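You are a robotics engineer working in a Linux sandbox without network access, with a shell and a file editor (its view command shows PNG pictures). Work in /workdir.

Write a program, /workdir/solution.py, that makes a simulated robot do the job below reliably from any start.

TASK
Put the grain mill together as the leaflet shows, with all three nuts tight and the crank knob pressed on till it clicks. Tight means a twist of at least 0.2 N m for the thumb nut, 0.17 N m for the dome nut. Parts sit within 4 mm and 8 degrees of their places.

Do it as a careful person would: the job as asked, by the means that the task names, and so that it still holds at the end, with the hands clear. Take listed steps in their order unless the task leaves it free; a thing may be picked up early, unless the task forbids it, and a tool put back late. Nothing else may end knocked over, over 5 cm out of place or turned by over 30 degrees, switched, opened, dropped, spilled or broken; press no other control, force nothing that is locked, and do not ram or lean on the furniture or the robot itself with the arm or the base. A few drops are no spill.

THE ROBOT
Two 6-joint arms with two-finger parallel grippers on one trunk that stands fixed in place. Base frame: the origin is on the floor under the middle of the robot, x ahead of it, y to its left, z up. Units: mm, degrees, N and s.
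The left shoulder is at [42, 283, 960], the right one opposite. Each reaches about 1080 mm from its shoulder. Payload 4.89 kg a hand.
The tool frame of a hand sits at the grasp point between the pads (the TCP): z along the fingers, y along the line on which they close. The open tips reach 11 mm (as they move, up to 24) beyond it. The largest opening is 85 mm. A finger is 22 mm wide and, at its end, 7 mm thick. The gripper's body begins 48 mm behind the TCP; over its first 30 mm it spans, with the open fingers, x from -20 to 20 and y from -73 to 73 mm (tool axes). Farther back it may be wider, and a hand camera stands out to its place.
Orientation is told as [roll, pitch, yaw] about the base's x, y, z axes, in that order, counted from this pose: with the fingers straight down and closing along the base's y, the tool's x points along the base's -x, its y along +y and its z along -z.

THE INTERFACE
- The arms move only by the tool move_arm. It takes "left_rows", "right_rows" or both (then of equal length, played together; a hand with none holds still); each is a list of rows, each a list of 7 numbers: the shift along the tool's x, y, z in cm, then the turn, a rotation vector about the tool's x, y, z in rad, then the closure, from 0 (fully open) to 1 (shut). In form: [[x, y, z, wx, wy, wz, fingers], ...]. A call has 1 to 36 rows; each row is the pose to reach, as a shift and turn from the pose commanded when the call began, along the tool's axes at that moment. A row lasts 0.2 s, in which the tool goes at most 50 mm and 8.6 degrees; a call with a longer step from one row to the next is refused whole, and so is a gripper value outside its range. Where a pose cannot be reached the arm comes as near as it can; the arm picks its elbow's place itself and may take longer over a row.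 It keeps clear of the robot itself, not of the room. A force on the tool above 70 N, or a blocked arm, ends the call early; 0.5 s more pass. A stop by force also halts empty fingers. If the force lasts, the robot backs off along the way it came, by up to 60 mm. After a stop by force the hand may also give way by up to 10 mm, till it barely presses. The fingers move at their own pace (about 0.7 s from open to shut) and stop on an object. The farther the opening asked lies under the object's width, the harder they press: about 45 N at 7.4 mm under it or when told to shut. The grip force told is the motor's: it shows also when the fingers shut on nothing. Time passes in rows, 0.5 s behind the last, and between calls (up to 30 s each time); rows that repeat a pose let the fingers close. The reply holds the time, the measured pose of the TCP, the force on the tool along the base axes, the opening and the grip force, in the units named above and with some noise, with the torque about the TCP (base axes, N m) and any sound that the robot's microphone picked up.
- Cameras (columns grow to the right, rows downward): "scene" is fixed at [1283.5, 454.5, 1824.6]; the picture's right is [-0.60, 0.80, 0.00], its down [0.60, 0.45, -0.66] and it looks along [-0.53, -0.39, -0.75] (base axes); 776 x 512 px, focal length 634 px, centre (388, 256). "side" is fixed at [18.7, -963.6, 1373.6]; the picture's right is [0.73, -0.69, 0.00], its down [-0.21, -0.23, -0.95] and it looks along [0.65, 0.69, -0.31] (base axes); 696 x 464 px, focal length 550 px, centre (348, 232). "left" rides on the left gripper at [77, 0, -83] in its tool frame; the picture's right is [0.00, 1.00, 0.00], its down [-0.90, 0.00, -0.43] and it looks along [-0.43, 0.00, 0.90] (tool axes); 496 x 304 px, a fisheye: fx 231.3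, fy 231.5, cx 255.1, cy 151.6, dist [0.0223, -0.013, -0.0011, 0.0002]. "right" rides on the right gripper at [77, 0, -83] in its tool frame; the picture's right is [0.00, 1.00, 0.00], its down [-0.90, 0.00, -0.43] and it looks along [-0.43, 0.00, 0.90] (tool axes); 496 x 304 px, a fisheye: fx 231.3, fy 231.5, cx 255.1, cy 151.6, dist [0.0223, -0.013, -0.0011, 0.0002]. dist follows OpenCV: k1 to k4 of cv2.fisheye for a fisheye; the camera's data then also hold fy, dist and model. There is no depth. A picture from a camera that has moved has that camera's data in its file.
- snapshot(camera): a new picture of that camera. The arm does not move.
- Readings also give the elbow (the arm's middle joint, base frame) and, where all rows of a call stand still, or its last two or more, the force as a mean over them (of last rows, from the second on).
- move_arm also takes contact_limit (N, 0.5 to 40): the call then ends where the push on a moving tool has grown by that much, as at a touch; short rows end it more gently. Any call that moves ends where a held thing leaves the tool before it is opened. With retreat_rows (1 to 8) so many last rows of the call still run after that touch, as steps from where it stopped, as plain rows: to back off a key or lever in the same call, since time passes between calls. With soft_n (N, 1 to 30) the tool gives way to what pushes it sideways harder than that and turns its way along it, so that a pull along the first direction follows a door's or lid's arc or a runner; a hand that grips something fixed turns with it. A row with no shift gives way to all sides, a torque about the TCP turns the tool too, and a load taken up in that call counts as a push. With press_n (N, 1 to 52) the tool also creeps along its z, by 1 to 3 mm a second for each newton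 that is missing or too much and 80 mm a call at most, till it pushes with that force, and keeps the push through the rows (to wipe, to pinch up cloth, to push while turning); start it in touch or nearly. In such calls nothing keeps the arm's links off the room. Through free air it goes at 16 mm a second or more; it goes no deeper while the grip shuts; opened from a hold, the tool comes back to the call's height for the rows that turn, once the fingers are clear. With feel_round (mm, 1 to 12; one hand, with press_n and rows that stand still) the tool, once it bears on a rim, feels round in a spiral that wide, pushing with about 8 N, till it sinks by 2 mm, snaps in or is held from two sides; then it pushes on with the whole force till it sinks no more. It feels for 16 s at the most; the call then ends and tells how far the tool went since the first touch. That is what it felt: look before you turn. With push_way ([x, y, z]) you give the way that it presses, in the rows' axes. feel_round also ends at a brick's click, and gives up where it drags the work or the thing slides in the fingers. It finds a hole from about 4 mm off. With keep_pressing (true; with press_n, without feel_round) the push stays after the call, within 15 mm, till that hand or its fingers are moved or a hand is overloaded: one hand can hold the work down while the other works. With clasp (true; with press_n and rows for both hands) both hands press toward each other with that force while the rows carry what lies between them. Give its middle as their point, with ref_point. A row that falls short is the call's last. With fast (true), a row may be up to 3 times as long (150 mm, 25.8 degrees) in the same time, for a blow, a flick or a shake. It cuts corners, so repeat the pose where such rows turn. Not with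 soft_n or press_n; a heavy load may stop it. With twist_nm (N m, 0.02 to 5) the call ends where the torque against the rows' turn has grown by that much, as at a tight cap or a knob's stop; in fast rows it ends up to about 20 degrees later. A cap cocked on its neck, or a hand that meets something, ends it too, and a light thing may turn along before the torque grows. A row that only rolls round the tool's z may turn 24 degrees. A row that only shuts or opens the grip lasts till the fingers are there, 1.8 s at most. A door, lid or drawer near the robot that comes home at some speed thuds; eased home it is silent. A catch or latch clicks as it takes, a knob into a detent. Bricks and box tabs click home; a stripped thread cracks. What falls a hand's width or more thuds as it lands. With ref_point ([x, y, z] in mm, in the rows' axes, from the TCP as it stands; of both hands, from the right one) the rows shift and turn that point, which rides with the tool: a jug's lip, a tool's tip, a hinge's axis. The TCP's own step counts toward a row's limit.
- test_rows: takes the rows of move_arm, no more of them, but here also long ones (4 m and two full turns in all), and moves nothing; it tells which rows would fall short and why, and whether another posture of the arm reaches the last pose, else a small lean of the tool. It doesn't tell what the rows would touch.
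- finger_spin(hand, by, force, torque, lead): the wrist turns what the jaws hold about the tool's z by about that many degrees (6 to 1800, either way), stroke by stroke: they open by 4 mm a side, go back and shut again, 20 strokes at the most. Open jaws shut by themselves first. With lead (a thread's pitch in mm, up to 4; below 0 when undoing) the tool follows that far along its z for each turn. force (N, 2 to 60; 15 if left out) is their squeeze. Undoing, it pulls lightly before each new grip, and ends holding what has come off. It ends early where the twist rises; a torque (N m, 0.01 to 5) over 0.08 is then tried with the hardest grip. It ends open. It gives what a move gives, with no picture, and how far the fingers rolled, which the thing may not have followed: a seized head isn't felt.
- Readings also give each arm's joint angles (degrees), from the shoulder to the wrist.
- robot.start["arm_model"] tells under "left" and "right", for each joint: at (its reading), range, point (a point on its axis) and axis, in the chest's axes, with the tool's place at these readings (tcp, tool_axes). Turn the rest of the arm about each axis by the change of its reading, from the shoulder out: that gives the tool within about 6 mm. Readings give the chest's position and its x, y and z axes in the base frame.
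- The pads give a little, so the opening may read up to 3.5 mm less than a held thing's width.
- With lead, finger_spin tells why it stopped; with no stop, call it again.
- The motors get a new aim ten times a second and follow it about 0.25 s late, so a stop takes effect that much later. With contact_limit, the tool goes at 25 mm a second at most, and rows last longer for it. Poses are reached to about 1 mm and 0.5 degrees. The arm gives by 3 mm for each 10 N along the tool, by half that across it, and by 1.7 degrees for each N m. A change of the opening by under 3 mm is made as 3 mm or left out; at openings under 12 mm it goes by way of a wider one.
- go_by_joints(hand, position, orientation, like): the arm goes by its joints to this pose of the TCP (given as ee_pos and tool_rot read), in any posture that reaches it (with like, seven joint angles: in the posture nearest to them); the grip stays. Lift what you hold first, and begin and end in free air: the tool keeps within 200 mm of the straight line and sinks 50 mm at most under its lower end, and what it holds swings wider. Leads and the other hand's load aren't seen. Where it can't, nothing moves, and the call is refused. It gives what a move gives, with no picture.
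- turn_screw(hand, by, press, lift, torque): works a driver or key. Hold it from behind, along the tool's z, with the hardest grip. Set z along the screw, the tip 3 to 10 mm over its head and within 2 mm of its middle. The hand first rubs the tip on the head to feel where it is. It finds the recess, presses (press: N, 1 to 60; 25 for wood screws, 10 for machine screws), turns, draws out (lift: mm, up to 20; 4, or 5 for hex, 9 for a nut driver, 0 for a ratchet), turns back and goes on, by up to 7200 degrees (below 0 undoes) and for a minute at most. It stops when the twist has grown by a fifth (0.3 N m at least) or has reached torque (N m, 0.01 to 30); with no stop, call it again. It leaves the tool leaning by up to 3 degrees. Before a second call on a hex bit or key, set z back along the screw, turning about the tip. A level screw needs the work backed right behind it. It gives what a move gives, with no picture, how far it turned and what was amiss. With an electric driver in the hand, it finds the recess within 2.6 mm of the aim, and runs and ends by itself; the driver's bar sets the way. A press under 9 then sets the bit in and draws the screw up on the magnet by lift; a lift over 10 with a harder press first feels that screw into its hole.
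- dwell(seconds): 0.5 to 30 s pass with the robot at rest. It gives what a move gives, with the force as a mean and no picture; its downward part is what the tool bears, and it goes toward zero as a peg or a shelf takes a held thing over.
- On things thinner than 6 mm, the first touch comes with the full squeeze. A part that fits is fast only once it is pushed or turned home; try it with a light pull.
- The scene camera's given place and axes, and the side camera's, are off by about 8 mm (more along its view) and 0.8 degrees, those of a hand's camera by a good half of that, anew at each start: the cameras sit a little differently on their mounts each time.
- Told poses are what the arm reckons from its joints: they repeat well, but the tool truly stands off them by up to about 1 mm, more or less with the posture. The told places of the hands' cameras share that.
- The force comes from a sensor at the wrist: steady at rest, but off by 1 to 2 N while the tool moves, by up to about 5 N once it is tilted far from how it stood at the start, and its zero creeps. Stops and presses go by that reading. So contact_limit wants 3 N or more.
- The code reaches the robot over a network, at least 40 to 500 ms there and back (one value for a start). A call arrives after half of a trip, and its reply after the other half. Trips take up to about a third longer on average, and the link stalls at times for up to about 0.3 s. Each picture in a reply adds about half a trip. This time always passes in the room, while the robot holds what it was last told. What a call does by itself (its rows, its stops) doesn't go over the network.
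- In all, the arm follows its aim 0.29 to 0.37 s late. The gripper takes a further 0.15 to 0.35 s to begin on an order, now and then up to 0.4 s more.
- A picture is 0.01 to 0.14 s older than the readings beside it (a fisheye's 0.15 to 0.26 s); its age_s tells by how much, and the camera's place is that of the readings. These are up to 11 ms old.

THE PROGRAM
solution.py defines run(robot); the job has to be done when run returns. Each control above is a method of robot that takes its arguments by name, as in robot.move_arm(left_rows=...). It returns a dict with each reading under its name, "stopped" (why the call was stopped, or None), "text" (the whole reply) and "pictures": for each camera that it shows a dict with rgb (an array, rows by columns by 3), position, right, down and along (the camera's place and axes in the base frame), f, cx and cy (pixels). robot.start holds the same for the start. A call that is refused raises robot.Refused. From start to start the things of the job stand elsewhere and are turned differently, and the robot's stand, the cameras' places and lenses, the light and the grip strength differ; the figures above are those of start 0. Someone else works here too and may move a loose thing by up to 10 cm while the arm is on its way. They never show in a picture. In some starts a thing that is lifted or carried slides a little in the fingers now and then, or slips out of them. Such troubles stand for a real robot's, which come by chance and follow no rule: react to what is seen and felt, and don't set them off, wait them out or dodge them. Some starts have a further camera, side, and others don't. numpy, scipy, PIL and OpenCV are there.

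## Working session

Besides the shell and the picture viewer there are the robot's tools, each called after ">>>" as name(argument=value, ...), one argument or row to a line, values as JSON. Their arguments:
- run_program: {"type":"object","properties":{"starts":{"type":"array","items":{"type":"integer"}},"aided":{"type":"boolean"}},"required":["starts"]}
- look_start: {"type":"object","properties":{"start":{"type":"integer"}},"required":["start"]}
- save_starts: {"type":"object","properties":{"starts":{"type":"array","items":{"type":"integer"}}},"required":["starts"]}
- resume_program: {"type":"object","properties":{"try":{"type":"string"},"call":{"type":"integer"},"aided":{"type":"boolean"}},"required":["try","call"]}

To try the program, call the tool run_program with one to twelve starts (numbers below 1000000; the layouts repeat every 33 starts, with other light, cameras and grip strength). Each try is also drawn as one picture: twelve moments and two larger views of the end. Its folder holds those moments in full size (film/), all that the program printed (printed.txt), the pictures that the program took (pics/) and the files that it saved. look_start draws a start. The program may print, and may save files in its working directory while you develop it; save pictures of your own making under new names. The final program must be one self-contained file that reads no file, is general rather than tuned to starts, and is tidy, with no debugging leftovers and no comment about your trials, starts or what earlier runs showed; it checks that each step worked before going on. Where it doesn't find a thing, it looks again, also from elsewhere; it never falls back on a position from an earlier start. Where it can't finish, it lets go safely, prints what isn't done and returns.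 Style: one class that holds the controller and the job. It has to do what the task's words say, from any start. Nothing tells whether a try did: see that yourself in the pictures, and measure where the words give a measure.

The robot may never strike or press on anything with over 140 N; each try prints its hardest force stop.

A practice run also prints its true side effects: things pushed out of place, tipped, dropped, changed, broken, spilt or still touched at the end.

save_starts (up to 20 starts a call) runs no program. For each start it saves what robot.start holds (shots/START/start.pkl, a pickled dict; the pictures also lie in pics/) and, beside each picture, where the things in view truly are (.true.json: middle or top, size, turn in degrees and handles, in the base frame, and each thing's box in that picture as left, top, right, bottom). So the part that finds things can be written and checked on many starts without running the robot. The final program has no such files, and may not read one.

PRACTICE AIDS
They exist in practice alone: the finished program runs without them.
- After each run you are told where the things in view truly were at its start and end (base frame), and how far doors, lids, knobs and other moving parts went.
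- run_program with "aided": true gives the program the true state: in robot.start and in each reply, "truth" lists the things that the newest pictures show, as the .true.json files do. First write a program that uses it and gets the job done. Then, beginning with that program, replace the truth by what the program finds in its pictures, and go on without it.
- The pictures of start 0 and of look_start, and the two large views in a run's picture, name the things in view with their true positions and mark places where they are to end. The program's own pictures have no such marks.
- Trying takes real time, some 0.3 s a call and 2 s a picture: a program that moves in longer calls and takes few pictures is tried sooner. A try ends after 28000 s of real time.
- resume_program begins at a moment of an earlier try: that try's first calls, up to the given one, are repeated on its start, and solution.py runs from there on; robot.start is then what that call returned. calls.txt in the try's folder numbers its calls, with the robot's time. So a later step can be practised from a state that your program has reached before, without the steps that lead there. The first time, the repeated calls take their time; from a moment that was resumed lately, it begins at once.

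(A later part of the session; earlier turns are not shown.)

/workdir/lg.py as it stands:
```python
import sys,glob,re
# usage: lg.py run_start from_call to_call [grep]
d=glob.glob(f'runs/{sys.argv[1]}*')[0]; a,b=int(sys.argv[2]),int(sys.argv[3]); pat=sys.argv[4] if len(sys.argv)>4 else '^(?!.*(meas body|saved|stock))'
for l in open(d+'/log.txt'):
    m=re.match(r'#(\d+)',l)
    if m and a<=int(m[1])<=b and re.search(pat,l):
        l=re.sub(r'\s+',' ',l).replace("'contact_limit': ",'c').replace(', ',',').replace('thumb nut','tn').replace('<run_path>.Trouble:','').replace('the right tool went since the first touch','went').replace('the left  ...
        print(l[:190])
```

>>> run_program(
  starts=[121,110,133,138,145,149,151,158,160,162,163,164],
  aided=true,
)

```text
start 121: the program ran to its end; ended at 1732 s after 674 calls; force stops 0; side effects: none; picture: runs/036_start121/film.png
truly, at the start (base frame, mm): mill body middle [618.0, 54.0, 1013.0], turned -92.0 degrees; bed stone middle [548.0, 580.0, 932.0], turned 139.0 degrees; mill spring middle [725.0, -240.0, 933.0], turned -90.0 degrees; runner stone middle [596.0, 427.0, 934.0], turned 27.0 degrees; mill spindle middle [706.0, 343.0, 1011.0], turned -92.0 degrees; feed cone middle [759.0, -195.0, 931.0], turned 105.0 degrees; stone casing middle [729.0, 423.0, 948.0], turned -97.0 degrees; grain hopper middle [695.0, 574.0, 951.0], turned -92.0 degrees; mill bridge middle [650.0, -63.0, 938.0], turned 0.0 degrees; bronze bushing middle [540.0, -88.0, 925.0], turned 118.0 degrees; nylon collar middle [632.0, -211.0, 933.0], turned -1.0 degrees; mill crank middle [640.0, -120.0, 948.0], turned 0.0 degrees; flour tray middle [675.0, 232.0, 946.0], turned -81.0 degrees; thumb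 nut middle [558.0, -190.0, 930.0], turned -79.0 degrees; thumb nut middle [575.0, -242.0, 930.0], turned -90.0 degrees; dome nut middle [675.0, -240.0, 933.0], turned -90.0 degrees
truly, at the end (base frame, mm): mill body middle [617.0, 80.0, 1013.0], turned -90.0 degrees; bed stone middle [617.0, 80.0, 1000.0], turned 99.0 degrees; runner stone middle [616.0, 79.0, 1021.0], turned -9.0 degrees; mill spindle middle [616.0, 79.0, 1062.0], turned -94.0 degrees; feed cone middle [616.0, 79.0, 1043.0], turned 66.0 degrees; stone casing middle [616.0, 80.0, 1015.0], turned -135.0 degrees; grain hopper middle [616.0, 79.0, 1061.0], turned -144.0 degrees; mill bridge middle [617.0, 79.0, 1095.0], turned 90.0 degrees; bronze bushing middle [616.0, 79.0, 1100.0], turned -162.0 degrees; nylon collar middle [616.0, 78.0, 1120.0], turned 9.0 degrees; mill crank middle [617.0, 33.0, 1145.0], turned -90.0 degrees; flour tray middle [590.0, 79.0, 948.0], turned -90.0 degrees; thumb nut middle [616.0, 142.0, 1107.0], turned -48.0 degrees; thumb nut middle [617.0, 18.0, 1107.0], turned -105.0 degrees; dome nut middle [617.0, 78.0, 1149.0], turned -114.0 degrees; crank knob middle [617.0, -12.0, 1161.0], turned 76.0 degrees
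the knob is not in its seat
The mill is put together.

start 110: the program ran to its end; ended at 1570 s after 620 calls; force stops 0; side effects: none; picture: runs/036_start110/film.png
truly, at the start (base frame, mm): mill body middle [709.0, -85.0, 1013.0], turned -95.0 degrees; bed stone middle [606.0, 420.0, 933.0], turned 93.0 degrees; mill spring middle [775.0, -390.0, 933.0], turned -90.0 degrees; runner stone middle [628.0, 263.0, 934.0], turned 53.0 degrees; mill spindle middle [767.0, 205.0, 1011.0], turned -89.0 degrees; feed cone middle [810.0, -218.0, 931.0], turned 163.0 degrees; stone casing middle [767.0, 324.0, 948.0], turned 120.0 degrees; grain hopper middle [751.0, 481.0, 951.0], turned -97.0 degrees; mill bridge middle [700.0, -213.0, 938.0], turned 0.0 degrees; bronze bushing middle [675.0, -340.0, 932.0], turned -90.0 degrees; nylon collar middle [675.0, -390.0, 933.0], turned -90.0 degrees; mill crank middle [585.0, -205.0, 933.0], turned 89.0 degrees; flour tray middle [699.0, 97.0, 946.0], turned 110.0 degrees; thumb nut middle [590.0, -359.0, 926.0], turned -60.0 degrees; thumb nut middle [606.0, -409.0, 930.0], turned 88.0 degrees; dome nut middle [775.0, -286.0, 933.0], turned 154.0 degrees
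truly, at the end (base frame, mm): mill body middle [720.0, -81.0, 1013.0], turned -91.0 degrees; bed stone middle [720.0, -81.0, 1000.0], turned 40.0 degrees; mill spring middle [721.0, -82.0, 1000.0], turned -69.0 degrees; runner stone middle [720.0, -81.0, 1021.0], turned 169.0 degrees; mill spindle middle [720.0, -82.0, 1062.0], turned -6.0 degrees; feed cone middle [720.0, -81.0, 1043.0], turned -26.0 degrees; stone casing middle [720.0, -82.0, 1015.0], turned 87.0 degrees; grain hopper middle [720.0, -83.0, 1061.0], turned -138.0 degrees; mill bridge middle [720.0, -81.0, 1095.0], turned 88.0 degrees; bronze bushing middle [720.0, -82.0, 1100.0], turned -76.0 degrees; nylon collar middle [719.0, -82.0, 1120.0], turned -77.0 degrees; mill crank middle [717.0, -128.0, 1145.0], turned -92.0 degrees; flour tray middle [694.0, -80.0, 948.0], turned -91.0 degrees; thumb nut middle [722.0, -19.0, 1107.0], turned 29.0 degrees; thumb nut middle [719.0, -143.0, 1107.0], turned 48.0 degrees; dome nut middle [719.0, -83.0, 1149.0], turned -102.0 degrees
the dome nut slipped out of the fingers
The mill is put together.

start 133: the program ran to its end; ended at 1690 s after 590 calls; force stops 0; side effects: none; picture: runs/036_start133/film.png
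truly, at the start (base frame, mm): mill body middle [657.0, -74.0, 1013.0], turned 3.0 degrees; bed stone middle [609.0, 442.0, 932.0], turned 33.0 degrees; mill spring middle [775.0, -390.0, 933.0], turned -90.0 degrees; runner stone middle [645.0, 267.0, 934.0], turned -94.0 degrees; mill spindle middle [760.0, 214.0, 1011.0], turned -94.0 degrees; feed cone middle [808.0, -335.0, 931.0], turned -17.0 degrees; stone casing middle [749.0, 315.0, 948.0], turned -94.0 degrees; grain hopper middle [759.0, 445.0, 951.0], turned -94.0 degrees; mill bridge middle [700.0, -213.0, 938.0], turned 0.0 degrees; bronze bushing middle [675.0, -340.0, 932.0], turned -90.0 degrees; nylon collar middle [823.0, -203.0, 925.0], turned -96.0 degrees; mill crank middle [690.0, -270.0, 948.0], turned 0.0 degrees; flour tray middle [693.0, 114.0, 946.0], turned -94.0 degrees; thumb nut middle [590.0, -324.0, 924.0], turned 143.0 degrees; thumb nut middle [728.0, -377.0, 930.0], turned -92.0 degrees; dome nut middle [721.0, -329.0, 933.0], turned 11.0 degrees
truly, at the end (base frame, mm): mill body middle [657.0, -68.0, 1013.0], turned -90.0 degrees; bed stone middle [657.0, -68.0, 1000.0], turned -10.0 degrees; mill spring middle [656.0, -69.0, 1000.0], turned -106.0 degrees; runner stone middle [657.0, -67.0, 1021.0], turned 171.0 degrees; mill spindle middle [657.0, -68.0, 1061.0], turned 175.0 degrees; feed cone middle [657.0, -67.0, 1043.0], turned -84.0 degrees; stone casing middle [656.0, -67.0, 1015.0], turned -120.0 degrees; grain hopper middle [657.0, -68.0, 1061.0], turned -133.0 degrees; mill bridge middle [657.0, -68.0, 1095.0], turned 90.0 degrees; bronze bushing middle [656.0, -68.0, 1100.0], turned -75.0 degrees; nylon collar middle [656.0, -68.0, 1120.0], turned 125.0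 degrees; mill crank middle [655.0, -113.0, 1145.0], turned -91.0 degrees; flour tray middle [630.0, -69.0, 948.0], turned -90.0 degrees; thumb nut middle [656.0, -6.0, 1107.0], turned -139.0 degrees; thumb nut middle [657.0, -130.0, 1107.0], turned -102.0 degrees; dome nut middle [656.0, -68.0, 1149.0], turned -85.0 degrees
The mill is put together.

start 138: the program ran to its end; ended at 1723 s after 632 calls; force stops 0; side effects: none; picture: runs/036_start138/film.png
truly, at the start (base frame, mm): mill body middle [752.0, -121.0, 1013.0], turned -88.0 degrees; bed stone middle [658.0, 178.0, 933.0], turned 81.0 degrees; mill spring middle [861.0, -440.0, 929.0], turned -163.0 degrees; runner stone middle [670.0, 417.0, 934.0], turned 8.0 degrees; mill spindle middle [810.0, 155.0, 1011.0], turned -90.0 degrees; feed cone middle [825.0, -390.0, 934.0], turned -90.0 degrees; stone casing middle [792.0, 255.0, 948.0], turned -90.0 degrees; grain hopper middle [792.0, 385.0, 951.0], turned -90.0 degrees; mill bridge middle [750.0, -263.0, 938.0], turned 0.0 degrees; bronze bushing middle [658.0, -315.0, 932.0], turned 96.0 degrees; nylon collar middle [824.0, -317.0, 933.0], turned -170.0 degrees; mill crank middle [740.0, -320.0, 948.0], turned 0.0 degrees; flour tray middle [751.0, 50.0, 946.0], turned -90.0 degrees; thumb nut middle [657.0, -386.0, 930.0], turned -145.0 degrees; thumb nut middle [729.0, -448.0, 930.0], turned -79.0 degrees; dome nut middle [708.0, -398.0, 933.0], turned 112.0 degrees
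truly, at the end (base frame, mm): mill body middle [750.0, -123.0, 1013.0], turned -89.0 degrees; bed stone middle [749.0, -123.0, 1000.0], turned 64.0 degrees; runner stone middle [749.0, -123.0, 1021.0], turned -9.0 degrees; mill spindle middle [749.0, -123.0, 1061.0], turned -95.0 degrees; feed cone middle [750.0, -123.0, 1043.0], turned 40.0 degrees; stone casing middle [749.0, -123.0, 1015.0], turned -110.0 degrees; grain hopper middle [749.0, -124.0, 1061.0], turned -137.0 degrees; mill bridge middle [750.0, -123.0, 1095.0], turned -89.0 degrees; bronze bushing middle [749.0, -123.0, 1100.0], turned 106.0 degrees; nylon collar middle [749.0, -123.0, 1120.0], turned -138.0 degrees; mill crank middle [748.0, -169.0, 1145.0], turned -91.0 degrees; flour tray middle [723.0, -123.0, 948.0], turned -89.0 degrees; thumb nut middle [749.0, -61.0, 1107.0], turned -152.0 degrees; thumb nut middle [751.0, -185.0, 1107.0], turned -139.0 degrees; dome nut middle [749.0, -124.0, 1149.0], turned 102.0 degrees; crank knob middle [747.0, -214.0, 1161.0], turned 73.0 degrees
The mill is put together.

start 145: the program ran to its end; ended at 1169 s after 435 calls; force stops 0; side effects: none; picture: runs/036_start145/film.png
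truly, at the start (base frame, mm): mill body middle [722.0, 27.0, 1013.0], turned -77.0 degrees; bed stone middle [692.0, 470.0, 933.0], turned -90.0 degrees; mill spring middle [841.0, -290.0, 933.0], turned 159.0 degrees; runner stone middle [644.0, 380.0, 932.0], turned -7.0 degrees; mill spindle middle [810.0, 305.0, 1011.0], turned -90.0 degrees; feed cone middle [825.0, -240.0, 934.0], turned -90.0 degrees; stone casing middle [792.0, 405.0, 948.0], turned -90.0 degrees; grain hopper middle [812.0, 531.0, 951.0], turned -79.0 degrees; mill bridge middle [750.0, -113.0, 938.0], turned 0.0 degrees; bronze bushing middle [841.0, -178.0, 932.0], turned 158.0 degrees; nylon collar middle [725.0, -290.0, 933.0], turned -90.0 degrees; mill crank middle [740.0, -170.0, 948.0], turned 0.0 degrees; flour tray middle [711.0, 223.0, 946.0], turned 86.0 degrees; thumb nut middle [675.0, -235.0, 930.0], turned -90.0 degrees; thumb nut middle [675.0, -292.0, 930.0], turned -90.0 degrees; dome nut middle [653.0, -182.0, 933.0], turned 49.0 degrees
truly, at the end (base frame, mm): mill body middle [695.0, 34.0, 1013.0], turned -90.0 degrees; bed stone middle [695.0, 34.0, 1000.0], turned -124.0 degrees; mill spring middle [694.0, 34.0, 1000.0], turned 171.0 degrees; runner stone middle [644.0, 380.0, 932.0], turned -7.0 degrees; mill spindle middle [810.0, 305.0, 1011.0], turned -90.0 degrees; feed cone middle [825.0, -240.0, 934.0], turned -90.0 degrees; stone casing middle [792.0, 405.0, 948.0], turned -90.0 degrees; grain hopper middle [812.0, 531.0, 951.0], turned -79.0 degrees; mill bridge middle [750.0, -113.0, 938.0], turned 0.0 degrees; bronze bushing middle [841.0, -178.0, 932.0], turned 158.0 degrees; nylon collar middle [725.0, -290.0, 933.0], turned -90.0 degrees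; mill crank middle [740.0, -170.0, 948.0], turned 0.0 degrees; flour tray middle [711.0, 223.0, 946.0], turned 86.0 degrees; thumb nut middle [675.0, -235.0, 930.0], turned -90.0 degrees; thumb nut middle [675.0, -292.0, 930.0], turned -90.0 degrees; dome nut middle [653.0, -182.0, 933.0], turned 49.0 degrees
the runner stone was not found
the runner stone was not found
the runner stone was not found
the runner stone was not found
the runner stone was not found
the runner stone was not found
Not done: fit the runner stone; fit the spindle; fit the feed cone; fit the casing; fit the hopper; fit the bridge; run the first thumb nut down; tighten the second thumb nut; tighten the first thumb nut; fit the bushing; fit the collar; fit the crank; tighten the dome nut; press the knob on; set the crank; slide the tray in; check the crank

start 149: the program ran to its end; ended at 1548 s after 586 calls; force stops 0; side effects: none; picture: runs/036_start149/film.png
truly, at the start (base frame, mm): mill body middle [630.0, -72.0, 1013.0], turned 85.0 degrees; bed stone middle [557.0, 458.0, 933.0], turned -160.0 degrees; mill spring middle [731.0, -376.0, 933.0], turned -90.0 degrees; runner stone middle [561.0, 221.0, 934.0], turned 117.0 degrees; mill spindle middle [710.0, 205.0, 1011.0], turned -90.0 degrees; feed cone middle [749.0, -289.0, 934.0], turned 79.0 degrees; stone casing middle [695.0, 325.0, 948.0], turned -87.0 degrees; grain hopper middle [732.0, 469.0, 950.0], turned -90.0 degrees; mill bridge middle [657.0, -198.0, 938.0], turned 0.0 degrees; bronze bushing middle [631.0, -325.0, 932.0], turned -90.0 degrees; nylon collar middle [631.0, -375.0, 933.0], turned -90.0 degrees; mill crank middle [647.0, -255.0, 948.0], turned 0.0 degrees; flour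 tray middle [651.0, 100.0, 946.0], turned -90.0 degrees; thumb nut middle [581.0, -320.0, 930.0], turned -90.0 degrees; thumb nut middle [581.0, -377.0, 930.0], turned -90.0 degrees; dome nut middle [672.0, -370.0, 933.0], turned -75.0 degrees
truly, at the end (base frame, mm): mill body middle [627.0, -54.0, 1013.0], turned -90.0 degrees; bed stone middle [627.0, -54.0, 1000.0], turned 141.0 degrees; mill spring middle [627.0, -54.0, 1000.0], turned -84.0 degrees; runner stone middle [627.0, -53.0, 1021.0], turned -9.0 degrees; mill spindle middle [627.0, -54.0, 1061.0], turned 176.0 degrees; feed cone middle [628.0, -53.0, 1043.0], turned 49.0 degrees; stone casing middle [628.0, -54.0, 1015.0], turned -119.0 degrees; grain hopper middle [628.0, -55.0, 1061.0], turned -148.0 degrees; mill bridge middle [627.0, -54.0, 1095.0], turned 90.0 degrees; bronze bushing middle [627.0, -53.0, 1100.0], turned -44.0 degrees; nylon collar middle [627.0, -53.0, 1120.0], turned -60.0 degrees; mill crank middle [627.0, -99.0, 1145.0], turned -90.0 degrees; flour tray middle [601.0, -55.0, 948.0], turned -90.0 degrees; thumb nut middle [627.0, 8.0, 1107.0], turned -64.0 degrees; thumb nut middle [627.0, -116.0, 1107.0], turned -113.0 degrees; dome nut middle [627.0, -54.0, 1149.0], turned 152.0 degrees
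The mill is put together.

start 151: the program ran to its end; ended at 1492 s after 582 calls; force stops 0; side effects: none; picture: runs/036_start151/film.png
truly, at the start (base frame, mm): mill body middle [641.0, -94.0, 1013.0], turned 90.0 degrees; bed stone middle [578.0, 410.0, 933.0], turned 22.0 degrees; mill spring middle [731.0, -369.0, 933.0], turned 27.0 degrees; runner stone middle [578.0, 263.0, 934.0], turned -126.0 degrees; mill spindle middle [710.0, 205.0, 1011.0], turned -90.0 degrees; feed cone middle [740.0, -305.0, 934.0], turned 160.0 degrees; stone casing middle [726.0, 300.0, 948.0], turned 101.0 degrees; grain hopper middle [692.0, 435.0, 951.0], turned -90.0 degrees; mill bridge middle [650.0, -213.0, 938.0], turned 0.0 degrees; bronze bushing middle [614.0, -311.0, 932.0], turned 70.0 degrees; nylon collar middle [625.0, -390.0, 933.0], turned -90.0 degrees; mill crank middle [640.0, -270.0, 948.0], turned 0.0 degrees; flour tray middle [706.0, 84.0, 946.0], turned -73.0 degrees; thumb nut middle [543.0, -321.0, 927.0], turned -66.0 degrees; thumb nut middle [575.0, -392.0, 930.0], turned -90.0 degrees; dome nut middle [675.0, -390.0, 933.0], turned -90.0 degrees
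truly, at the end (base frame, mm): mill body middle [640.0, -74.0, 1013.0], turned -91.0 degrees; bed stone middle [640.0, -73.0, 1000.0], turned -18.0 degrees; mill spring middle [640.0, -74.0, 1000.0], turned 31.0 degrees; runner stone middle [640.0, -74.0, 1021.0], turned 80.0 degrees; mill spindle middle [640.0, -74.0, 1061.0], turned 175.0 degrees; feed cone middle [640.0, -73.0, 1043.0], turned 132.0 degrees; stone casing middle [640.0, -74.0, 1015.0], turned 73.0 degrees; grain hopper middle [640.0, -75.0, 1061.0], turned -134.0 degrees; mill bridge middle [640.0, -74.0, 1095.0], turned 89.0 degrees; bronze bushing middle [640.0, -74.0, 1100.0], turned 74.0 degrees; nylon collar middle [640.0, -74.0, 1120.0], turned -46.0 degrees; mill crank middle [639.0, -120.0, 1145.0], turned -91.0 degrees; flour tray middle [613.0, -75.0, 948.0], turned -91.0 degrees; thumb nut middle [639.0, -136.0, 1107.0], turned -164.0 degrees; thumb nut middle [641.0, -12.0, 1107.0], turned -71.0 degrees; dome nut middle [640.0, -75.0, 1149.0], turned 125.0 degrees
The mill is put together.

start 158: the program ran to its end; ended at 1760 s after 619 calls; force stops 0; side effects: none; picture: runs/036_start158/film.png
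truly, at the start (base frame, mm): mill body middle [669.0, -30.0, 1013.0], turned -80.0 degrees; bed stone middle [568.0, 484.0, 933.0], turned 61.0 degrees; mill spring middle [725.0, -340.0, 933.0], turned -90.0 degrees; runner stone middle [580.0, 371.0, 934.0], turned 163.0 degrees; mill spindle middle [710.0, 255.0, 1011.0], turned -90.0 degrees; feed cone middle [746.0, -267.0, 934.0], turned 136.0 degrees; stone casing middle [706.0, 352.0, 948.0], turned -168.0 degrees; grain hopper middle [708.0, 520.0, 951.0], turned -158.0 degrees; mill bridge middle [650.0, -163.0, 938.0], turned 0.0 degrees; bronze bushing middle [625.0, -290.0, 932.0], turned -90.0 degrees; nylon collar middle [625.0, -340.0, 933.0], turned -90.0 degrees; mill crank middle [640.0, -220.0, 948.0], turned 0.0 degrees; flour tray middle [651.0, 150.0, 946.0], turned -90.0 degrees; thumb nut middle [544.0, -245.0, 927.0], turned 176.0 degrees; thumb nut middle [540.0, -319.0, 926.0], turned 76.0 degrees; dome nut middle [666.0, -337.0, 933.0], turned -172.0 degrees
truly, at the end (base frame, mm): mill body middle [670.0, -23.0, 1013.0], turned -90.0 degrees; bed stone middle [670.0, -24.0, 1000.0], turned 13.0 degrees; mill spring middle [669.0, -24.0, 1000.0], turned -110.0 degrees; runner stone middle [670.0, -23.0, 1021.0], turned 82.0 degrees; mill spindle middle [670.0, -24.0, 1062.0], turned 177.0 degrees; feed cone middle [670.0, -23.0, 1043.0], turned 180.0 degrees; stone casing middle [670.0, -24.0, 1015.0], turned 159.0 degrees; grain hopper middle [670.0, -24.0, 1061.0], turned 164.0 degrees; mill bridge middle [671.0, -23.0, 1095.0], turned -90.0 degrees; bronze bushing middle [670.0, -24.0, 1100.0], turned -45.0 degrees; nylon collar middle [670.0, -24.0, 1120.0], turned -38.0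 degrees; mill crank middle [671.0, -70.0, 1145.0], turned -89.0 degrees; flour tray middle [644.0, -24.0, 948.0], turned -90.0 degrees; thumb nut middle [670.0, 39.0, 1107.0], turned -160.0 degrees; thumb nut middle [670.0, -85.0, 1107.0], turned -8.0 degrees; dome nut middle [671.0, -25.0, 1149.0], turned 136.0 degrees
the knob is not in its seat
The mill is put together.

start 160: the program ran to its end; ended at 1522 s after 542 calls; force stops 0; side effects: none; picture: runs/036_start160/film.png
truly, at the start (base frame, mm): mill body middle [776.0, 17.0, 1013.0], turned 170.0 degrees; bed stone middle [707.0, 477.0, 933.0], turned -92.0 degrees; mill spring middle [773.0, -216.0, 933.0], turned -11.0 degrees; runner stone middle [703.0, 357.0, 934.0], turned -92.0 degrees; mill spindle middle [819.0, 308.0, 1011.0], turned -92.0 degrees; feed cone middle [860.0, -205.0, 931.0], turned 6.0 degrees; stone casing middle [819.0, 421.0, 948.0], turned -114.0 degrees; grain hopper middle [723.0, 589.0, 951.0], turned -81.0 degrees; mill bridge middle [750.0, -113.0, 938.0], turned 0.0 degrees; bronze bushing middle [687.0, -243.0, 932.0], turned 101.0 degrees; nylon collar middle [725.0, -290.0, 933.0], turned -90.0 degrees; mill crank middle [740.0, -170.0, 948.0], turned 0.0 degrees; flour tray middle [756.0, 205.0, 946.0], turned -92.0 degrees; thumb nut middle [640.0, -176.0, 925.0], turned 100.0 degrees; thumb nut middle [829.0, -161.0, 930.0], turned 92.0 degrees; dome nut middle [775.0, -290.0, 933.0], turned -90.0 degrees
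truly, at the end (base frame, mm): mill body middle [682.0, 47.0, 1013.0], turned -90.0 degrees; bed stone middle [681.0, 48.0, 1000.0], turned -131.0 degrees; mill spring middle [680.0, 48.0, 1000.0], turned -31.0 degrees; runner stone middle [682.0, 47.0, 1021.0], turned -69.0 degrees; mill spindle middle [682.0, 47.0, 1061.0], turned -73.0 degrees; feed cone middle [682.0, 47.0, 1043.0], turned 74.0 degrees; stone casing middle [682.0, 47.0, 1015.0], turned -146.0 degrees; grain hopper middle [682.0, 46.0, 1061.0], turned -122.0 degrees; mill bridge middle [682.0, 47.0, 1095.0], turned 90.0 degrees; bronze bushing middle [682.0, 46.0, 1100.0], turned 134.0 degrees; nylon collar middle [682.0, 46.0, 1120.0], turned -39.0 degrees; mill crank middle [695.0, 3.0, 1145.0], turned -74.0 degrees; flour tray middle [755.0, 205.0, 946.0], turned -93.0 degrees; thumb nut middle [682.0, 109.0, 1107.0], turned 151.0 degrees; thumb nut middle [682.0, -15.0, 1107.0], turned 8.0 degrees; dome nut middle [683.0, 46.0, 1149.0], turned -63.0 degrees
no free way to a pose
no free way to a pose
no free way to a pose
no free way to a pose
no free way to a pose
no free way to a pose
Not done: press the knob on; set the crank; slide the tray in; check the crank

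start 162: the program ran to its end; ended at 1038 s after 376 calls; force stops 0; side effects: none; picture: runs/036_start162/film.png
truly, at the start (base frame, mm): mill body middle [732.0, -34.0, 1013.0], turned -90.0 degrees; bed stone middle [837.0, 170.0, 933.0], turned 11.0 degrees; mill spring middle [654.0, -291.0, 933.0], turned 22.0 degrees; runner stone middle [649.0, 299.0, 933.0], turned -68.0 degrees; mill spindle middle [814.0, 259.0, 1011.0], turned -91.0 degrees; feed cone middle [785.0, -274.0, 934.0], turned 73.0 degrees; stone casing middle [798.0, 359.0, 948.0], turned -91.0 degrees; grain hopper middle [734.0, 510.0, 951.0], turned -123.0 degrees; mill bridge middle [750.0, -163.0, 938.0], turned 0.0 degrees; bronze bushing middle [725.0, -290.0, 932.0], turned -90.0 degrees; nylon collar middle [725.0, -340.0, 933.0], turned -90.0 degrees; mill crank middle [740.0, -220.0, 948.0], turned 0.0 degrees; flour tray middle [696.0, 144.0, 946.0], turned -97.0 degrees; thumb nut middle [658.0, -359.0, 930.0], turned -69.0 degrees; thumb nut middle [836.0, -233.0, 930.0], turned 112.0 degrees; dome nut middle [859.0, -312.0, 930.0], turned 172.0 degrees
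truly, at the end (base frame, mm): mill body middle [685.0, -20.0, 1013.0], turned -90.0 degrees; bed stone middle [685.0, -21.0, 1000.0], turned -16.0 degrees; mill spring middle [686.0, -21.0, 1000.0], turned 46.0 degrees; runner stone middle [686.0, -21.0, 1021.0], turned -112.0 degrees; mill spindle middle [912.0, 162.0, 924.0], turned -86.0 degrees; feed cone middle [785.0, -274.0, 934.0], turned 73.0 degrees; stone casing middle [798.0, 359.0, 948.0], turned -91.0 degrees; grain hopper middle [734.0, 510.0, 951.0], turned -123.0 degrees; mill bridge middle [750.0, -163.0, 938.0], turned 0.0 degrees; bronze bushing middle [725.0, -290.0, 932.0], turned -90.0 degrees; nylon collar middle [725.0, -340.0, 933.0], turned -90.0 degrees; mill crank middle [740.0, -220.0, 948.0], turned 0.0 degrees; flour tray middle [696.0, 144.0, 946.0], turned -97.0 degrees; thumb nut middle [658.0, -359.0, 930.0], turned -69.0 degrees; thumb nut middle [836.0, -233.0, 930.0], turned 112.0 degrees; dome nut middle [859.0, -312.0, 930.0], turned 172.0 degrees
the spindle does not go into its seat
the spindle slipped out of the fingers
the spindle was not found
the spindle was not found
the grip on the spindle missed
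the grip on the spindle missed
the grip on the spindle missed
Not done: fit the spindle; fit the feed cone; fit the casing; fit the hopper; fit the bridge; run the first thumb nut down; tighten the second thumb nut; tighten the first thumb nut; fit the bushing; fit the collar; fit the crank; tighten the dome nut; press the knob on; set the crank; slide the tray in; check the crank

start 163: the program ran to its end; ended at 1557 s after 585 calls; force stops 0; side effects: none; picture: runs/036_start163/film.png
truly, at the start (base frame, mm): mill body middle [650.0, 29.0, 1013.0], turned -95.0 degrees; bed stone middle [576.0, 446.0, 933.0], turned -39.0 degrees; mill spring middle [725.0, -290.0, 933.0], turned -90.0 degrees; runner stone middle [592.0, 350.0, 934.0], turned -90.0 degrees; mill spindle middle [710.0, 305.0, 1011.0], turned -90.0 degrees; feed cone middle [725.0, -240.0, 934.0], turned -90.0 degrees; stone casing middle [692.0, 405.0, 948.0], turned -90.0 degrees; grain hopper middle [692.0, 535.0, 951.0], turned -90.0 degrees; mill bridge middle [650.0, -113.0, 938.0], turned 0.0 degrees; bronze bushing middle [653.0, -283.0, 932.0], turned 116.0 degrees; nylon collar middle [551.0, -188.0, 933.0], turned 65.0 degrees; mill crank middle [640.0, -170.0, 948.0], turned 0.0 degrees; flour tray middle [651.0, 200.0, 946.0], turned -90.0 degrees; thumb nut middle [760.0, -169.0, 924.0], turned 50.0 degrees; thumb nut middle [551.0, -324.0, 926.0], turned -164.0 degrees; dome nut middle [540.0, -241.0, 930.0], turned 137.0 degrees
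truly, at the end (base frame, mm): mill body middle [651.0, 31.0, 1013.0], turned -95.0 degrees; bed stone middle [651.0, 31.0, 1000.0], turned -82.0 degrees; mill spring middle [652.0, 31.0, 1000.0], turned -83.0 degrees; runner stone middle [651.0, 31.0, 1021.0], turned 81.0 degrees; mill spindle middle [651.0, 30.0, 1062.0], turned 81.0 degrees; feed cone middle [651.0, 31.0, 1043.0], turned -131.0 degrees; stone casing middle [651.0, 31.0, 1015.0], turned -133.0 degrees; grain hopper middle [651.0, 30.0, 1061.0], turned -144.0 degrees; mill bridge middle [651.0, 31.0, 1095.0], turned 85.0 degrees; bronze bushing middle [651.0, 30.0, 1100.0], turned -159.0 degrees; nylon collar middle [651.0, 30.0, 1120.0], turned 26.0 degrees; mill crank middle [646.0, -16.0, 1145.0], turned -95.0 degrees; flour tray middle [624.0, 33.0, 948.0], turned -95.0 degrees; thumb nut middle [645.0, -31.0, 1107.0], turned 20.0 degrees; thumb nut middle [656.0, 93.0, 1107.0], turned -72.0 degrees; dome nut middle [651.0, 29.0, 1149.0], turned -43.0 degrees
the knob is not in its seat
The mill is put together.

start 164: the program ran to its end; ended at 1853 s after 706 calls; force stops 0; side effects: none; picture: runs/036_start164/film.png
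truly, at the start (base frame, mm): mill body middle [632.0, -39.0, 1013.0], turned -90.0 degrees; bed stone middle [566.0, 510.0, 933.0], turned 0.0 degrees; mill spring middle [749.0, -333.0, 933.0], turned 91.0 degrees; runner stone middle [621.0, 205.0, 934.0], turned 169.0 degrees; mill spindle middle [710.0, 252.0, 1011.0], turned -90.0 degrees; feed cone middle [758.0, -272.0, 931.0], turned 30.0 degrees; stone casing middle [610.0, 392.0, 948.0], turned 117.0 degrees; grain hopper middle [695.0, 549.0, 950.0], turned -60.0 degrees; mill bridge middle [650.0, -163.0, 938.0], turned 0.0 degrees; bronze bushing middle [771.0, -185.0, 927.0], turned 85.0 degrees; nylon collar middle [625.0, -340.0, 933.0], turned -90.0 degrees; mill crank middle [640.0, -220.0, 948.0], turned 0.0 degrees; flour tray middle [734.0, 140.0, 946.0], turned 3.0 degrees; thumb nut middle [608.0, -274.0, 930.0], turned -15.0 degrees; thumb nut middle [554.0, -232.0, 930.0], turned -76.0 degrees; dome nut middle [708.0, -331.0, 933.0], turned 0.0 degrees
truly, at the end (base frame, mm): mill body middle [634.0, -21.0, 1013.0], turned -90.0 degrees; bed stone middle [634.0, -20.0, 1000.0], turned -38.0 degrees; mill spring middle [633.0, -19.0, 1000.0], turned 120.0 degrees; runner stone middle [634.0, -21.0, 1021.0], turned -10.0 degrees; mill spindle middle [634.0, -21.0, 1061.0], turned 84.0 degrees; feed cone middle [634.0, -20.0, 1043.0], turned -83.0 degrees; stone casing middle [634.0, -20.0, 1015.0], turned 83.0 degrees; grain hopper middle [634.0, -20.0, 1061.0], turned -119.0 degrees; mill bridge middle [634.0, -21.0, 1095.0], turned 89.0 degrees; bronze bushing middle [633.0, -21.0, 1100.0], turned 45.0 degrees; nylon collar middle [633.0, -21.0, 1120.0], turned -67.0 degrees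; mill crank middle [632.0, -67.0, 1145.0], turned -92.0 degrees; flour tray middle [607.0, -20.0, 948.0], turned -90.0 degrees; thumb nut middle [634.0, 41.0, 1107.0], turned 1.0 degrees; thumb nut middle [633.0, -83.0, 1107.0], turned -103.0 degrees; dome nut middle [634.0, -22.0, 1149.0], turned 168.0 degrees
the bushing slipped out of the fingers
The mill is put together.
```

```bash
cd /workdir; python3 lg.py 036_start145 0 140 'stock|==|!!!!|HUNT|confirm|NOT THERE' | cut -c1-170 | head -50
```

```text
#0 t0 == 0 take_stock cpu 1 
#27 t74 stock body [722.0,27.0,915.0] err [-0.2,-0.2,0.0] tilt 0/0 yaw 103/-77 
#27 t74 stock bed stone [692.0,470.0,922.0] err [-0.3,-0.0,-0.8] tilt 0/0 yaw 0/-90 
#27 t74 stock spring [841.0,-290.0,923.0] err [-0.1,-0.2,0.4] tilt 0/0 yaw 0/159 
#27 t74 stock runner stone [647.0,380.0,922.0] err [-0.3,0.0,0.1] tilt 20/20 yaw -7/-7 
#27 t74 stock spindle [808.0,305.0,922.0] err [-1.6,-0.1,-0.5] tilt 0/0 yaw 0/-90 
#27 t74 stock feed cone [825.0,-240.0,923.0] err [0.1,-0.4,0.2] tilt 0/0 yaw 1/-90 
#27 t74 stock casing [792.0,405.0,922.0] err [-0.2,-0.1,-0.6] tilt 0/0 yaw 0/-90 
#27 t74 stock hopper [812.0,531.0,923.0] err [-0.1,-0.1,0.1] tilt 0/0 yaw 0/-79 
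#27 t74 stock bridge [750.0,-113.0,932.0] err [0.1,-0.4,-0.6] tilt 0/0 yaw -0/0 
#27 t74 stock bushing [841.0,-178.0,923.0] err [0.2,-0.3,0.5] tilt 1/0 yaw 1/158 
#27 t74 stock collar [725.0,-290.0,922.0] err [0.2,-0.3,-0.8] tilt 0/0 yaw -0/-90 
#27 t74 stock crank [695.0,-170.0,932.0] err [-0.1,-0.2,-0.7] tilt 0/0 yaw -0/0 
#27 t74 stock dome nut [653.0,-183.0,923.0] err [-0.0,-0.5,-0.0] tilt 0/0 yaw -1/49 
#27 t74 stock knob [746.0,-216.0,932.0] 
#27 t74 stock tray [711.0,222.0,924.0] err [-0.5,-1.0,0.5] tilt 0/0 yaw 87/86 
#27 t74 stock first tn [675.0,-235.0,922.0] err [0.0,-0.4,-0.5] tilt 0/0 yaw -0/-90 
#27 t74 stock second tn [675.0,-292.0,922.0] err [0.1,-0.3,-0.3] tilt 0/0 yaw -0/-90 
#27 t74 == 1 find_front cpu 54 
#29 t98 == 2 site_mill cpu 54 
#46 t134 == 3 mount_part bed stone cpu 55 
#50 t145 confirm bed stone True 2 0.38 err [-0.4,0.4,-0.2] tilt 0/0 yaw -0/-90 
#65 t188 == 4 mount_part spring cpu 57 
#70 t206 confirm spring True 2 0.42 err [0.1,0.2,-0.1] tilt 0/0 yaw 0/159 
#86 t249 == 5 mount_part runner stone cpu 62 
#91 t264 confirm runner stone False 2 0.44 err [-0.3,0.0,0.1] tilt 20/20 yaw -7/-7 
#97 t276 HUNT runner stone 0 err [0.0,0.5,0.5] tilt 20/20 yaw -7/-7 
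#101 t287 confirm runner stone False 2 0.45 err [0.0,0.5,0.5] tilt 20/20 yaw -7/-7 
#111 t306 HUNT runner stone 1 err [-0.3,0.4,-0.1] tilt 20/20 yaw -6/-7 
#115 t320 confirm runner stone False 2 0.51 err [-0.3,0.4,-0.1] tilt 20/20 yaw -6/-7 
```

```bash
cd /workdir && python3 lg.py 036_start162 95 376 | cut -c1-190 | head -90
```

```text
#95 t273 l {c8} [-318.9,-41.0,34.5] F [-0.2,0.3,-0.5] Mz -0.01 op 84.8 0.1 q -1 
#99 t282 gauge [0.3,-0.0,0.2] [-0.0,-1.2,0.0] 0.33 err [-1.0,-0.6,3.0] tilt 1/0 yaw -45/-113 
#101 t287 gauge SLID [-0.3,0.0,3.7] [0.3,-0.4,-0.0] 0.41 err [0.1,-0.6,-0.9] tilt 1/1 yaw -45/-113 
#103 t293 l {c5} [0.2,0.4,94.5] F [0.1,-0.3,-1.5] Mz 0.01 op 70.0 43.8 q -20 STOP 16 (left) 
#108 t305 meas runner stone 2 0.55 [-0.3,-0.3,0.7] [-0.7,0.4,9.9] err [-0.3,0.3,0.7] tilt 1/0 yaw -36/-113 
#108 t305 spin runner stone 67.7 err [-0.1,0.3,0.0] tilt 0/0 yaw -23/-113 
#108 t305 == 6 mount_part spindle cpu 80 
#112 t314 confirm spindle True 2 0.32 err [-0.9,-0.3,0.5] tilt 0/0 yaw -1/-91 
#114 t320 plan plan_step left -2.6 cost 2.0 play 24 tilt 30 drop 0 err [-1.1,-0.4,1.3] tilt 0/0 yaw -1/-91 
#115 t323 l {c8} [-279.7,120.6,163.3] F [-0.3,0.6,-1.4] Mz -0.05 op 34.0 0.1 q 0 
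#119 t332 gauge [-0.0,0.1,-0.0] [-0.2,0.0,0.1] 0.42 err [-1.4,-0.8,29.0] tilt 0/1 yaw -22/-112 
#119 t332 meas runner stone focus 1 0.61 [-0.4,-0.0,-0.0] [0.0,-0.0,0.0] err [0.2,0.2,-0.0] tilt 0/0 yaw -22/-113 
#121 t335 gauge [0.0,0.2,-0.0] [-0.3,-0.0,0.2] 0.53 err [-0.7,-0.3,29.8] tilt 0/0 yaw -22/-112 
#121 t335 meas runner stone focus 2 0.65 [-0.2,-0.1,-0.0] [0.0,0.0,-0.0] err [0.4,0.1,0.0] tilt 0/0 yaw -22/-113 
#122 t340 l {c5} [0.3,0.0,86.8] F [-0.2,0.4,-0.5] Mz -0.05 op 6.8 44.1 q 3 STOP 15 (left) 
#123 t344 l {'press_n': 1.4} [0.6,0.7,87.0] F [-0.6,0.8,0.8] Mz -0.08 op 6.8 43.6 q 3 
#124 t350 l {'press_n': 1.4} [0.5,0.7,86.9] F [-0.5,0.6,-0.9] Mz -0.05 op 6.8 43.1 q 3 
#125 t356 l {'press_n': 1.4} [0.1,0.9,86.8] F [0.4,0.6,1.1] Mz -0.07 op 6.8 43.6 q 3 
#126 t364 l {'press_n': 1.4} [0.2,0.8,86.6] F [0.3,0.3,0.7] Mz -0.04 op 6.8 44.3 q 3 
#127 t366 l {c5} [0.2,0.8,86.6] F [-0.7,1.1,0.6] Mz -0.07 op 6.8 43.8 q 3 STOP 3 (left) 
#130 t371 gauge [0.0,0.1,-0.0] [-0.1,0.1,0.1] 0.44 err [0.7,-0.7,29.1] tilt 0/1 yaw -22/-112 
#130 t371 meas runner stone focus 1 0.62 [-0.1,-0.0,-0.0] [-0.0,-0.0,0.0] err [-0.3,-0.4,-0.0] tilt 0/0 yaw -22/-112 
#132 t375 gauge [0.0,0.0,-0.0] [-0.1,0.2,0.1] 0.46 err [0.5,-0.6,28.6] tilt 0/1 yaw -22/-112 
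#132 t375 meas runner stone focus 2 0.65 [0.4,-0.4,-0.0] [0.0,0.0,0.0] err [-0.2,-0.5,0.0] tilt 0/0 yaw -22/-112 
#133 t380 l {c5} [0.2,0.6,86.4] F [-0.2,0.7,-0.7] Mz -0.07 op 6.8 43.3 q 3 STOP 15 (left) 
#134 t384 l {'press_n': 1.2999999999999998} [0.5,0.7,86.3] F [-0.6,0.4,-1.3] Mz -0.05 op 6.8 43.8 q 3 
#135 t389 l {'press_n': 1.2999999999999998} [0.6,0.9,86.2] F [0.2,0.6,1.0] Mz -0.07 op 6.8 44.2 q 3 
#136 t396 l {'press_n': 1.2999999999999998} [0.5,0.7,86.1] F [0.0,0.3,0.4] Mz -0.05 op 6.8 43.6 q 3 
#137 t404 l {'press_n': 1.2999999999999998} [0.5,0.7,86.0] F [0.1,0.3,-0.7] Mz -0.05 op 6.8 43.4 q 3 
#138 t405 l {c5} [0.5,0.5,86.0] F [0.1,0.8,-0.7] Mz -0.07 op 6.8 43.8 q 3 STOP 3 (left) 
#141 t411 gauge [0.0,0.1,-0.0] [-0.0,0.1,0.0] 0.45 err [0.6,-1.2,28.3] tilt 0/1 yaw -22/-112 
#141 t411 meas runner stone focus 1 0.61 [0.2,-0.3,0.0] [-0.0,-0.0,-0.0] err [-0.3,-0.4,0.0] tilt 0/0 yaw -22/-112 
#143 t414 gauge [0.0,0.0,-0.0] [-0.1,0.0,0.1] 0.46 err [0.5,-0.9,28.8] tilt 0/1 yaw -22/-112 
#143 t414 meas runner stone focus 2 0.65 [0.6,-0.3,0.0] [0.0,0.0,0.0] err [0.0,-0.3,0.0] tilt 0/0 yaw -22/-112 
#144 t419 l {c5} [0.8,1.2,86.1] F [-0.2,0.5,-0.6] Mz -0.04 op 6.8 43.6 q 3 STOP 15 (left) 
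#145 t423 l {'press_n': 1.1} [0.8,1.2,86.1] F [-0.7,0.6,-1.3] Mz -0.05 op 6.8 43.8 q 3 
#146 t428 l {'press_n': 1.1} [0.5,1.2,86.0] F [0.0,0.4,0.8] Mz -0.04 op 6.8 43.9 q 3 
#147 t435 l {'press_n': 1.1} [0.4,1.1,86.0] F [-0.1,0.4,1.1] Mz -0.05 op 6.8 43.7 q 3 
#148 t443 l {'press_n': 1.1} [0.8,1.2,86.0] F [0.2,0.6,-1.4] Mz -0.05 op 6.8 44.2 q 3 
#149 t445 l {c5} [0.8,0.9,86.0] F [-0.6,0.8,-0.7] Mz -0.05 op 6.8 43.9 q 3 STOP 3 (left) 
#150 t447 !!!! CLEAR  the spindle does not go into its seat 
#152 t454 l {} [-279.6,120.9,178.6] F [-0.3,0.3,-1.6] Mz -0.02 op 0.0 33.1 q 1 STOP 5 (left hand): the held thing left the tool 
#159 t469 HUNT spindle 0 
#169 t486 HUNT spindle 1 err [-4.9,-55.9,87.9] tilt 1/93 yaw -3/-86 
#173 t495 confirm spindle False 2 0.06 err [-4.9,-55.9,87.9] tilt 1/93 yaw -3/-86 
#200 t557 HUNT spindle 2 err [-283.1,243.1,88.2] tilt 1/93 yaw 0/-86 
#205 t593 confirm spindle False 2 0.04 err [-283.1,243.1,88.2] tilt 1/93 yaw 0/-86 
#205 t593 !!!! CLEAR  the spindle was not found 
#212 t609 HUNT spindle 0 err [11.3,10.7,87.5] tilt 0/93 yaw -0/-86 
#216 t617 confirm spindle False 2 0.06 err [11.3,10.7,87.5] tilt 0/93 yaw -0/-86 
#226 t635 HUNT spindle 1 err [-294.3,229.2,87.5] tilt 0/93 yaw 0/-86 
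#230 t644 confirm spindle False 2 0.11 err [-294.3,229.2,87.5] tilt 0/93 yaw 0/-86 
#257 t707 HUNT spindle 2 err [-284.4,235.8,87.4] tilt 1/93 yaw -2/-86 
#262 t747 confirm spindle False 2 0.05 err [-284.4,235.8,87.4] tilt 1/93 yaw -2/-86 
#262 t747 !!!! CLEAR  the spindle was not found 
#269 t760 HUNT spindle 0 err [-143.0,30.2,86.3] tilt 1/93 yaw -4/-86 
#273 t769 confirm spindle False 2 0.06 err [-143.0,30.2,86.3] tilt 1/93 yaw -4/-86 
#283 t788 HUNT spindle 1 err [-294.2,221.2,87.1] tilt 0/93 yaw 0/-86 
#287 t798 confirm spindle False 2 0.05 err [-294.2,221.2,87.1] tilt 0/93 yaw 0/-86 
#314 t862 HUNT spindle 2 err [-275.6,-518.2,87.7] tilt 1/93 yaw 1/-86 
#318 t900 confirm spindle True 2 0.17 err [-289.6,-517.2,87.6] tilt 0/93 yaw -1/-86 
#320 t904 plan plan_step right -2.1 cost 0.0 play 24 tilt 0 drop 0 err [-289.1,-518.9,87.6] tilt 0/93 yaw -1/-86 
#321 t907 r {c8} [336.0,-62.2,160.3] F [-0.5,0.2,-0.4] Mz 0.02 op 35.2 0.1 q -6 
#322 t909 !!!! CLEAR  the grip on the spindle missed 
#327 t920 confirm spindle False 2 0.06 err [-289.1,-518.9,87.6] tilt 0/93 yaw -1/-86 
#333 t933 HUNT spindle 0 err [-362.1,-506.0,87.4] tilt 0/93 yaw -0/-86 
#337 t941 confirm spindle True 2 0.12 err [-352.1,-527.6,87.7] tilt 0/93 yaw -1/-86 
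#340 t951 plan plan_step right -2.4 cost 0.0 play 24 tilt 0 drop 0 err [-351.7,-527.9,87.9] tilt 0/93 yaw -1/-86 
#341 t955 r {c8} [345.1,-124.1,161.2] F [-0.2,-0.6,-0.5] Mz 0.0 op 34.0 0.1 q 82 
#342 t957 !!!! CLEAR  the grip on the spindle missed 
#347 t970 confirm spindle False 2 0.05 err [-351.7,-527.9,87.9] tilt 0/93 yaw -1/-86 
#353 t982 HUNT spindle 0 err [-495.8,-408.2,87.6] tilt 0/93 yaw 0/-86 
#357 t992 confirm spindle False 2 0.05 err [-495.8,-408.2,87.6] tilt 0/93 yaw 0/-86 
#367 t1011 HUNT spindle 1 err [-291.5,-421.4,87.2] tilt 0/93 yaw -1/-86 
#371 t1020 confirm spindle True 2 0.13 err [-267.9,-405.9,87.4] tilt 0/93 yaw -1/-86 
#373 t1027 plan plan_step right -2.4 cost 0.0 play 24 tilt 0 drop 0 err [-269.2,-405.1,88.0] tilt 0/93 yaw -1/-86 
#374 t1031 r {c8} [222.4,-41.6,161.2] F [-0.8,-0.5,-0.8] Mz 0.0 op 34.0 0.1 q -84 
#375 t1033 !!!! CLEAR  the grip on the spindle missed 
#376 t1037 !!!! CLEAR NoneType: None 
```

```bash
cd /workdir && python3 lg.py 036_start160 495 560 | cut -c1-190 | head -70
```

```text
#498 t1399 confirm knob True 2 0.41 
#500 t1405 plan plan_step right -22.4 cost 6.5 play 14 tilt 25 drop 0 
#501 t1408 r {c8} [130.9,-50.1,31.6] F [0.8,-0.8,0.3] Mz 0.02 op 43.5 0.2 q 83 
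#505 t1418 gauge [-0.1,-0.1,-0.2] [-0.1,0.6,-0.4] 0.48 
#505 t1418 spin crank 15.0 err [-0.9,1.0,-0.0] tilt 0/1 yaw -75/-73 
#505 t1418 meas crank focus 1 0.00 [0.0,0.0,0.0] [0.0,0.0,0.0] err [-0.9,1.0,-0.0] tilt 0/1 yaw -75/-73 
#507 t1424 gauge [-0.0,-0.1,-0.2] [-0.1,-0.1,-0.3] 0.47 
#507 t1424 spin crank 15.9 err [0.3,1.2,-0.0] tilt 0/1 yaw -74/-73 
#507 t1424 meas crank focus 2 0.56 [1.1,-0.1,-0.0] [0.0,-0.0,-0.0] err [0.6,0.1,-0.0] tilt 0/1 yaw -74/-73 
#509 t1429 gauge [-0.1,-0.1,-0.2] [0.0,0.6,0.1] 0.43 
#509 t1429 spin crank 16.1 err [0.4,1.2,-0.0] tilt 0/1 yaw -74/-73 
#509 t1429 meas crank focus 3 0.63 [1.7,-0.1,-0.0] [0.0,-0.0,-0.0] err [0.7,-0.4,-0.0] tilt 0/1 yaw -74/-73 
#511 t1436 r {c5} [88.6,25.1,224.3] F [0.9,-1.8,2.2] Mz 0.12 op 29.7 37.3 q 157 STOP 18 (right) 
#516 t1448 meas knob 2 0.42 [2.1,0.2,-0.8] [-0.6,0.0,-0.0] 
#516 t1448 !!!! CLEAR  no free way to a pose 
#521 t1462 meas knob 2 0.44 [1.3,1.4,-1.2] [1.1,1.7,-0.0] 
#521 t1462 !!!! CLEAR  no free way to a pose 
#526 t1476 meas knob 2 0.46 [1.1,1.8,-1.3] [1.3,1.7,-0.0] 
#526 t1476 !!!! CLEAR  no free way to a pose 
#531 t1489 meas knob 2 0.45 [1.6,1.4,-1.1] [1.4,1.2,-0.0] 
#531 t1489 !!!! CLEAR  no free way to a pose 
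#536 t1503 meas knob 2 0.46 [1.4,1.5,-1.1] [1.3,1.6,-0.0] 
#536 t1503 !!!! CLEAR  no free way to a pose 
#541 t1517 meas knob 2 0.42 [1.3,1.7,-1.2] [1.0,1.2,-0.0] 
#541 t1517 !!!! CLEAR  no free way to a pose 
#542 t1522 !!!! CLEAR NoneType: None 
```

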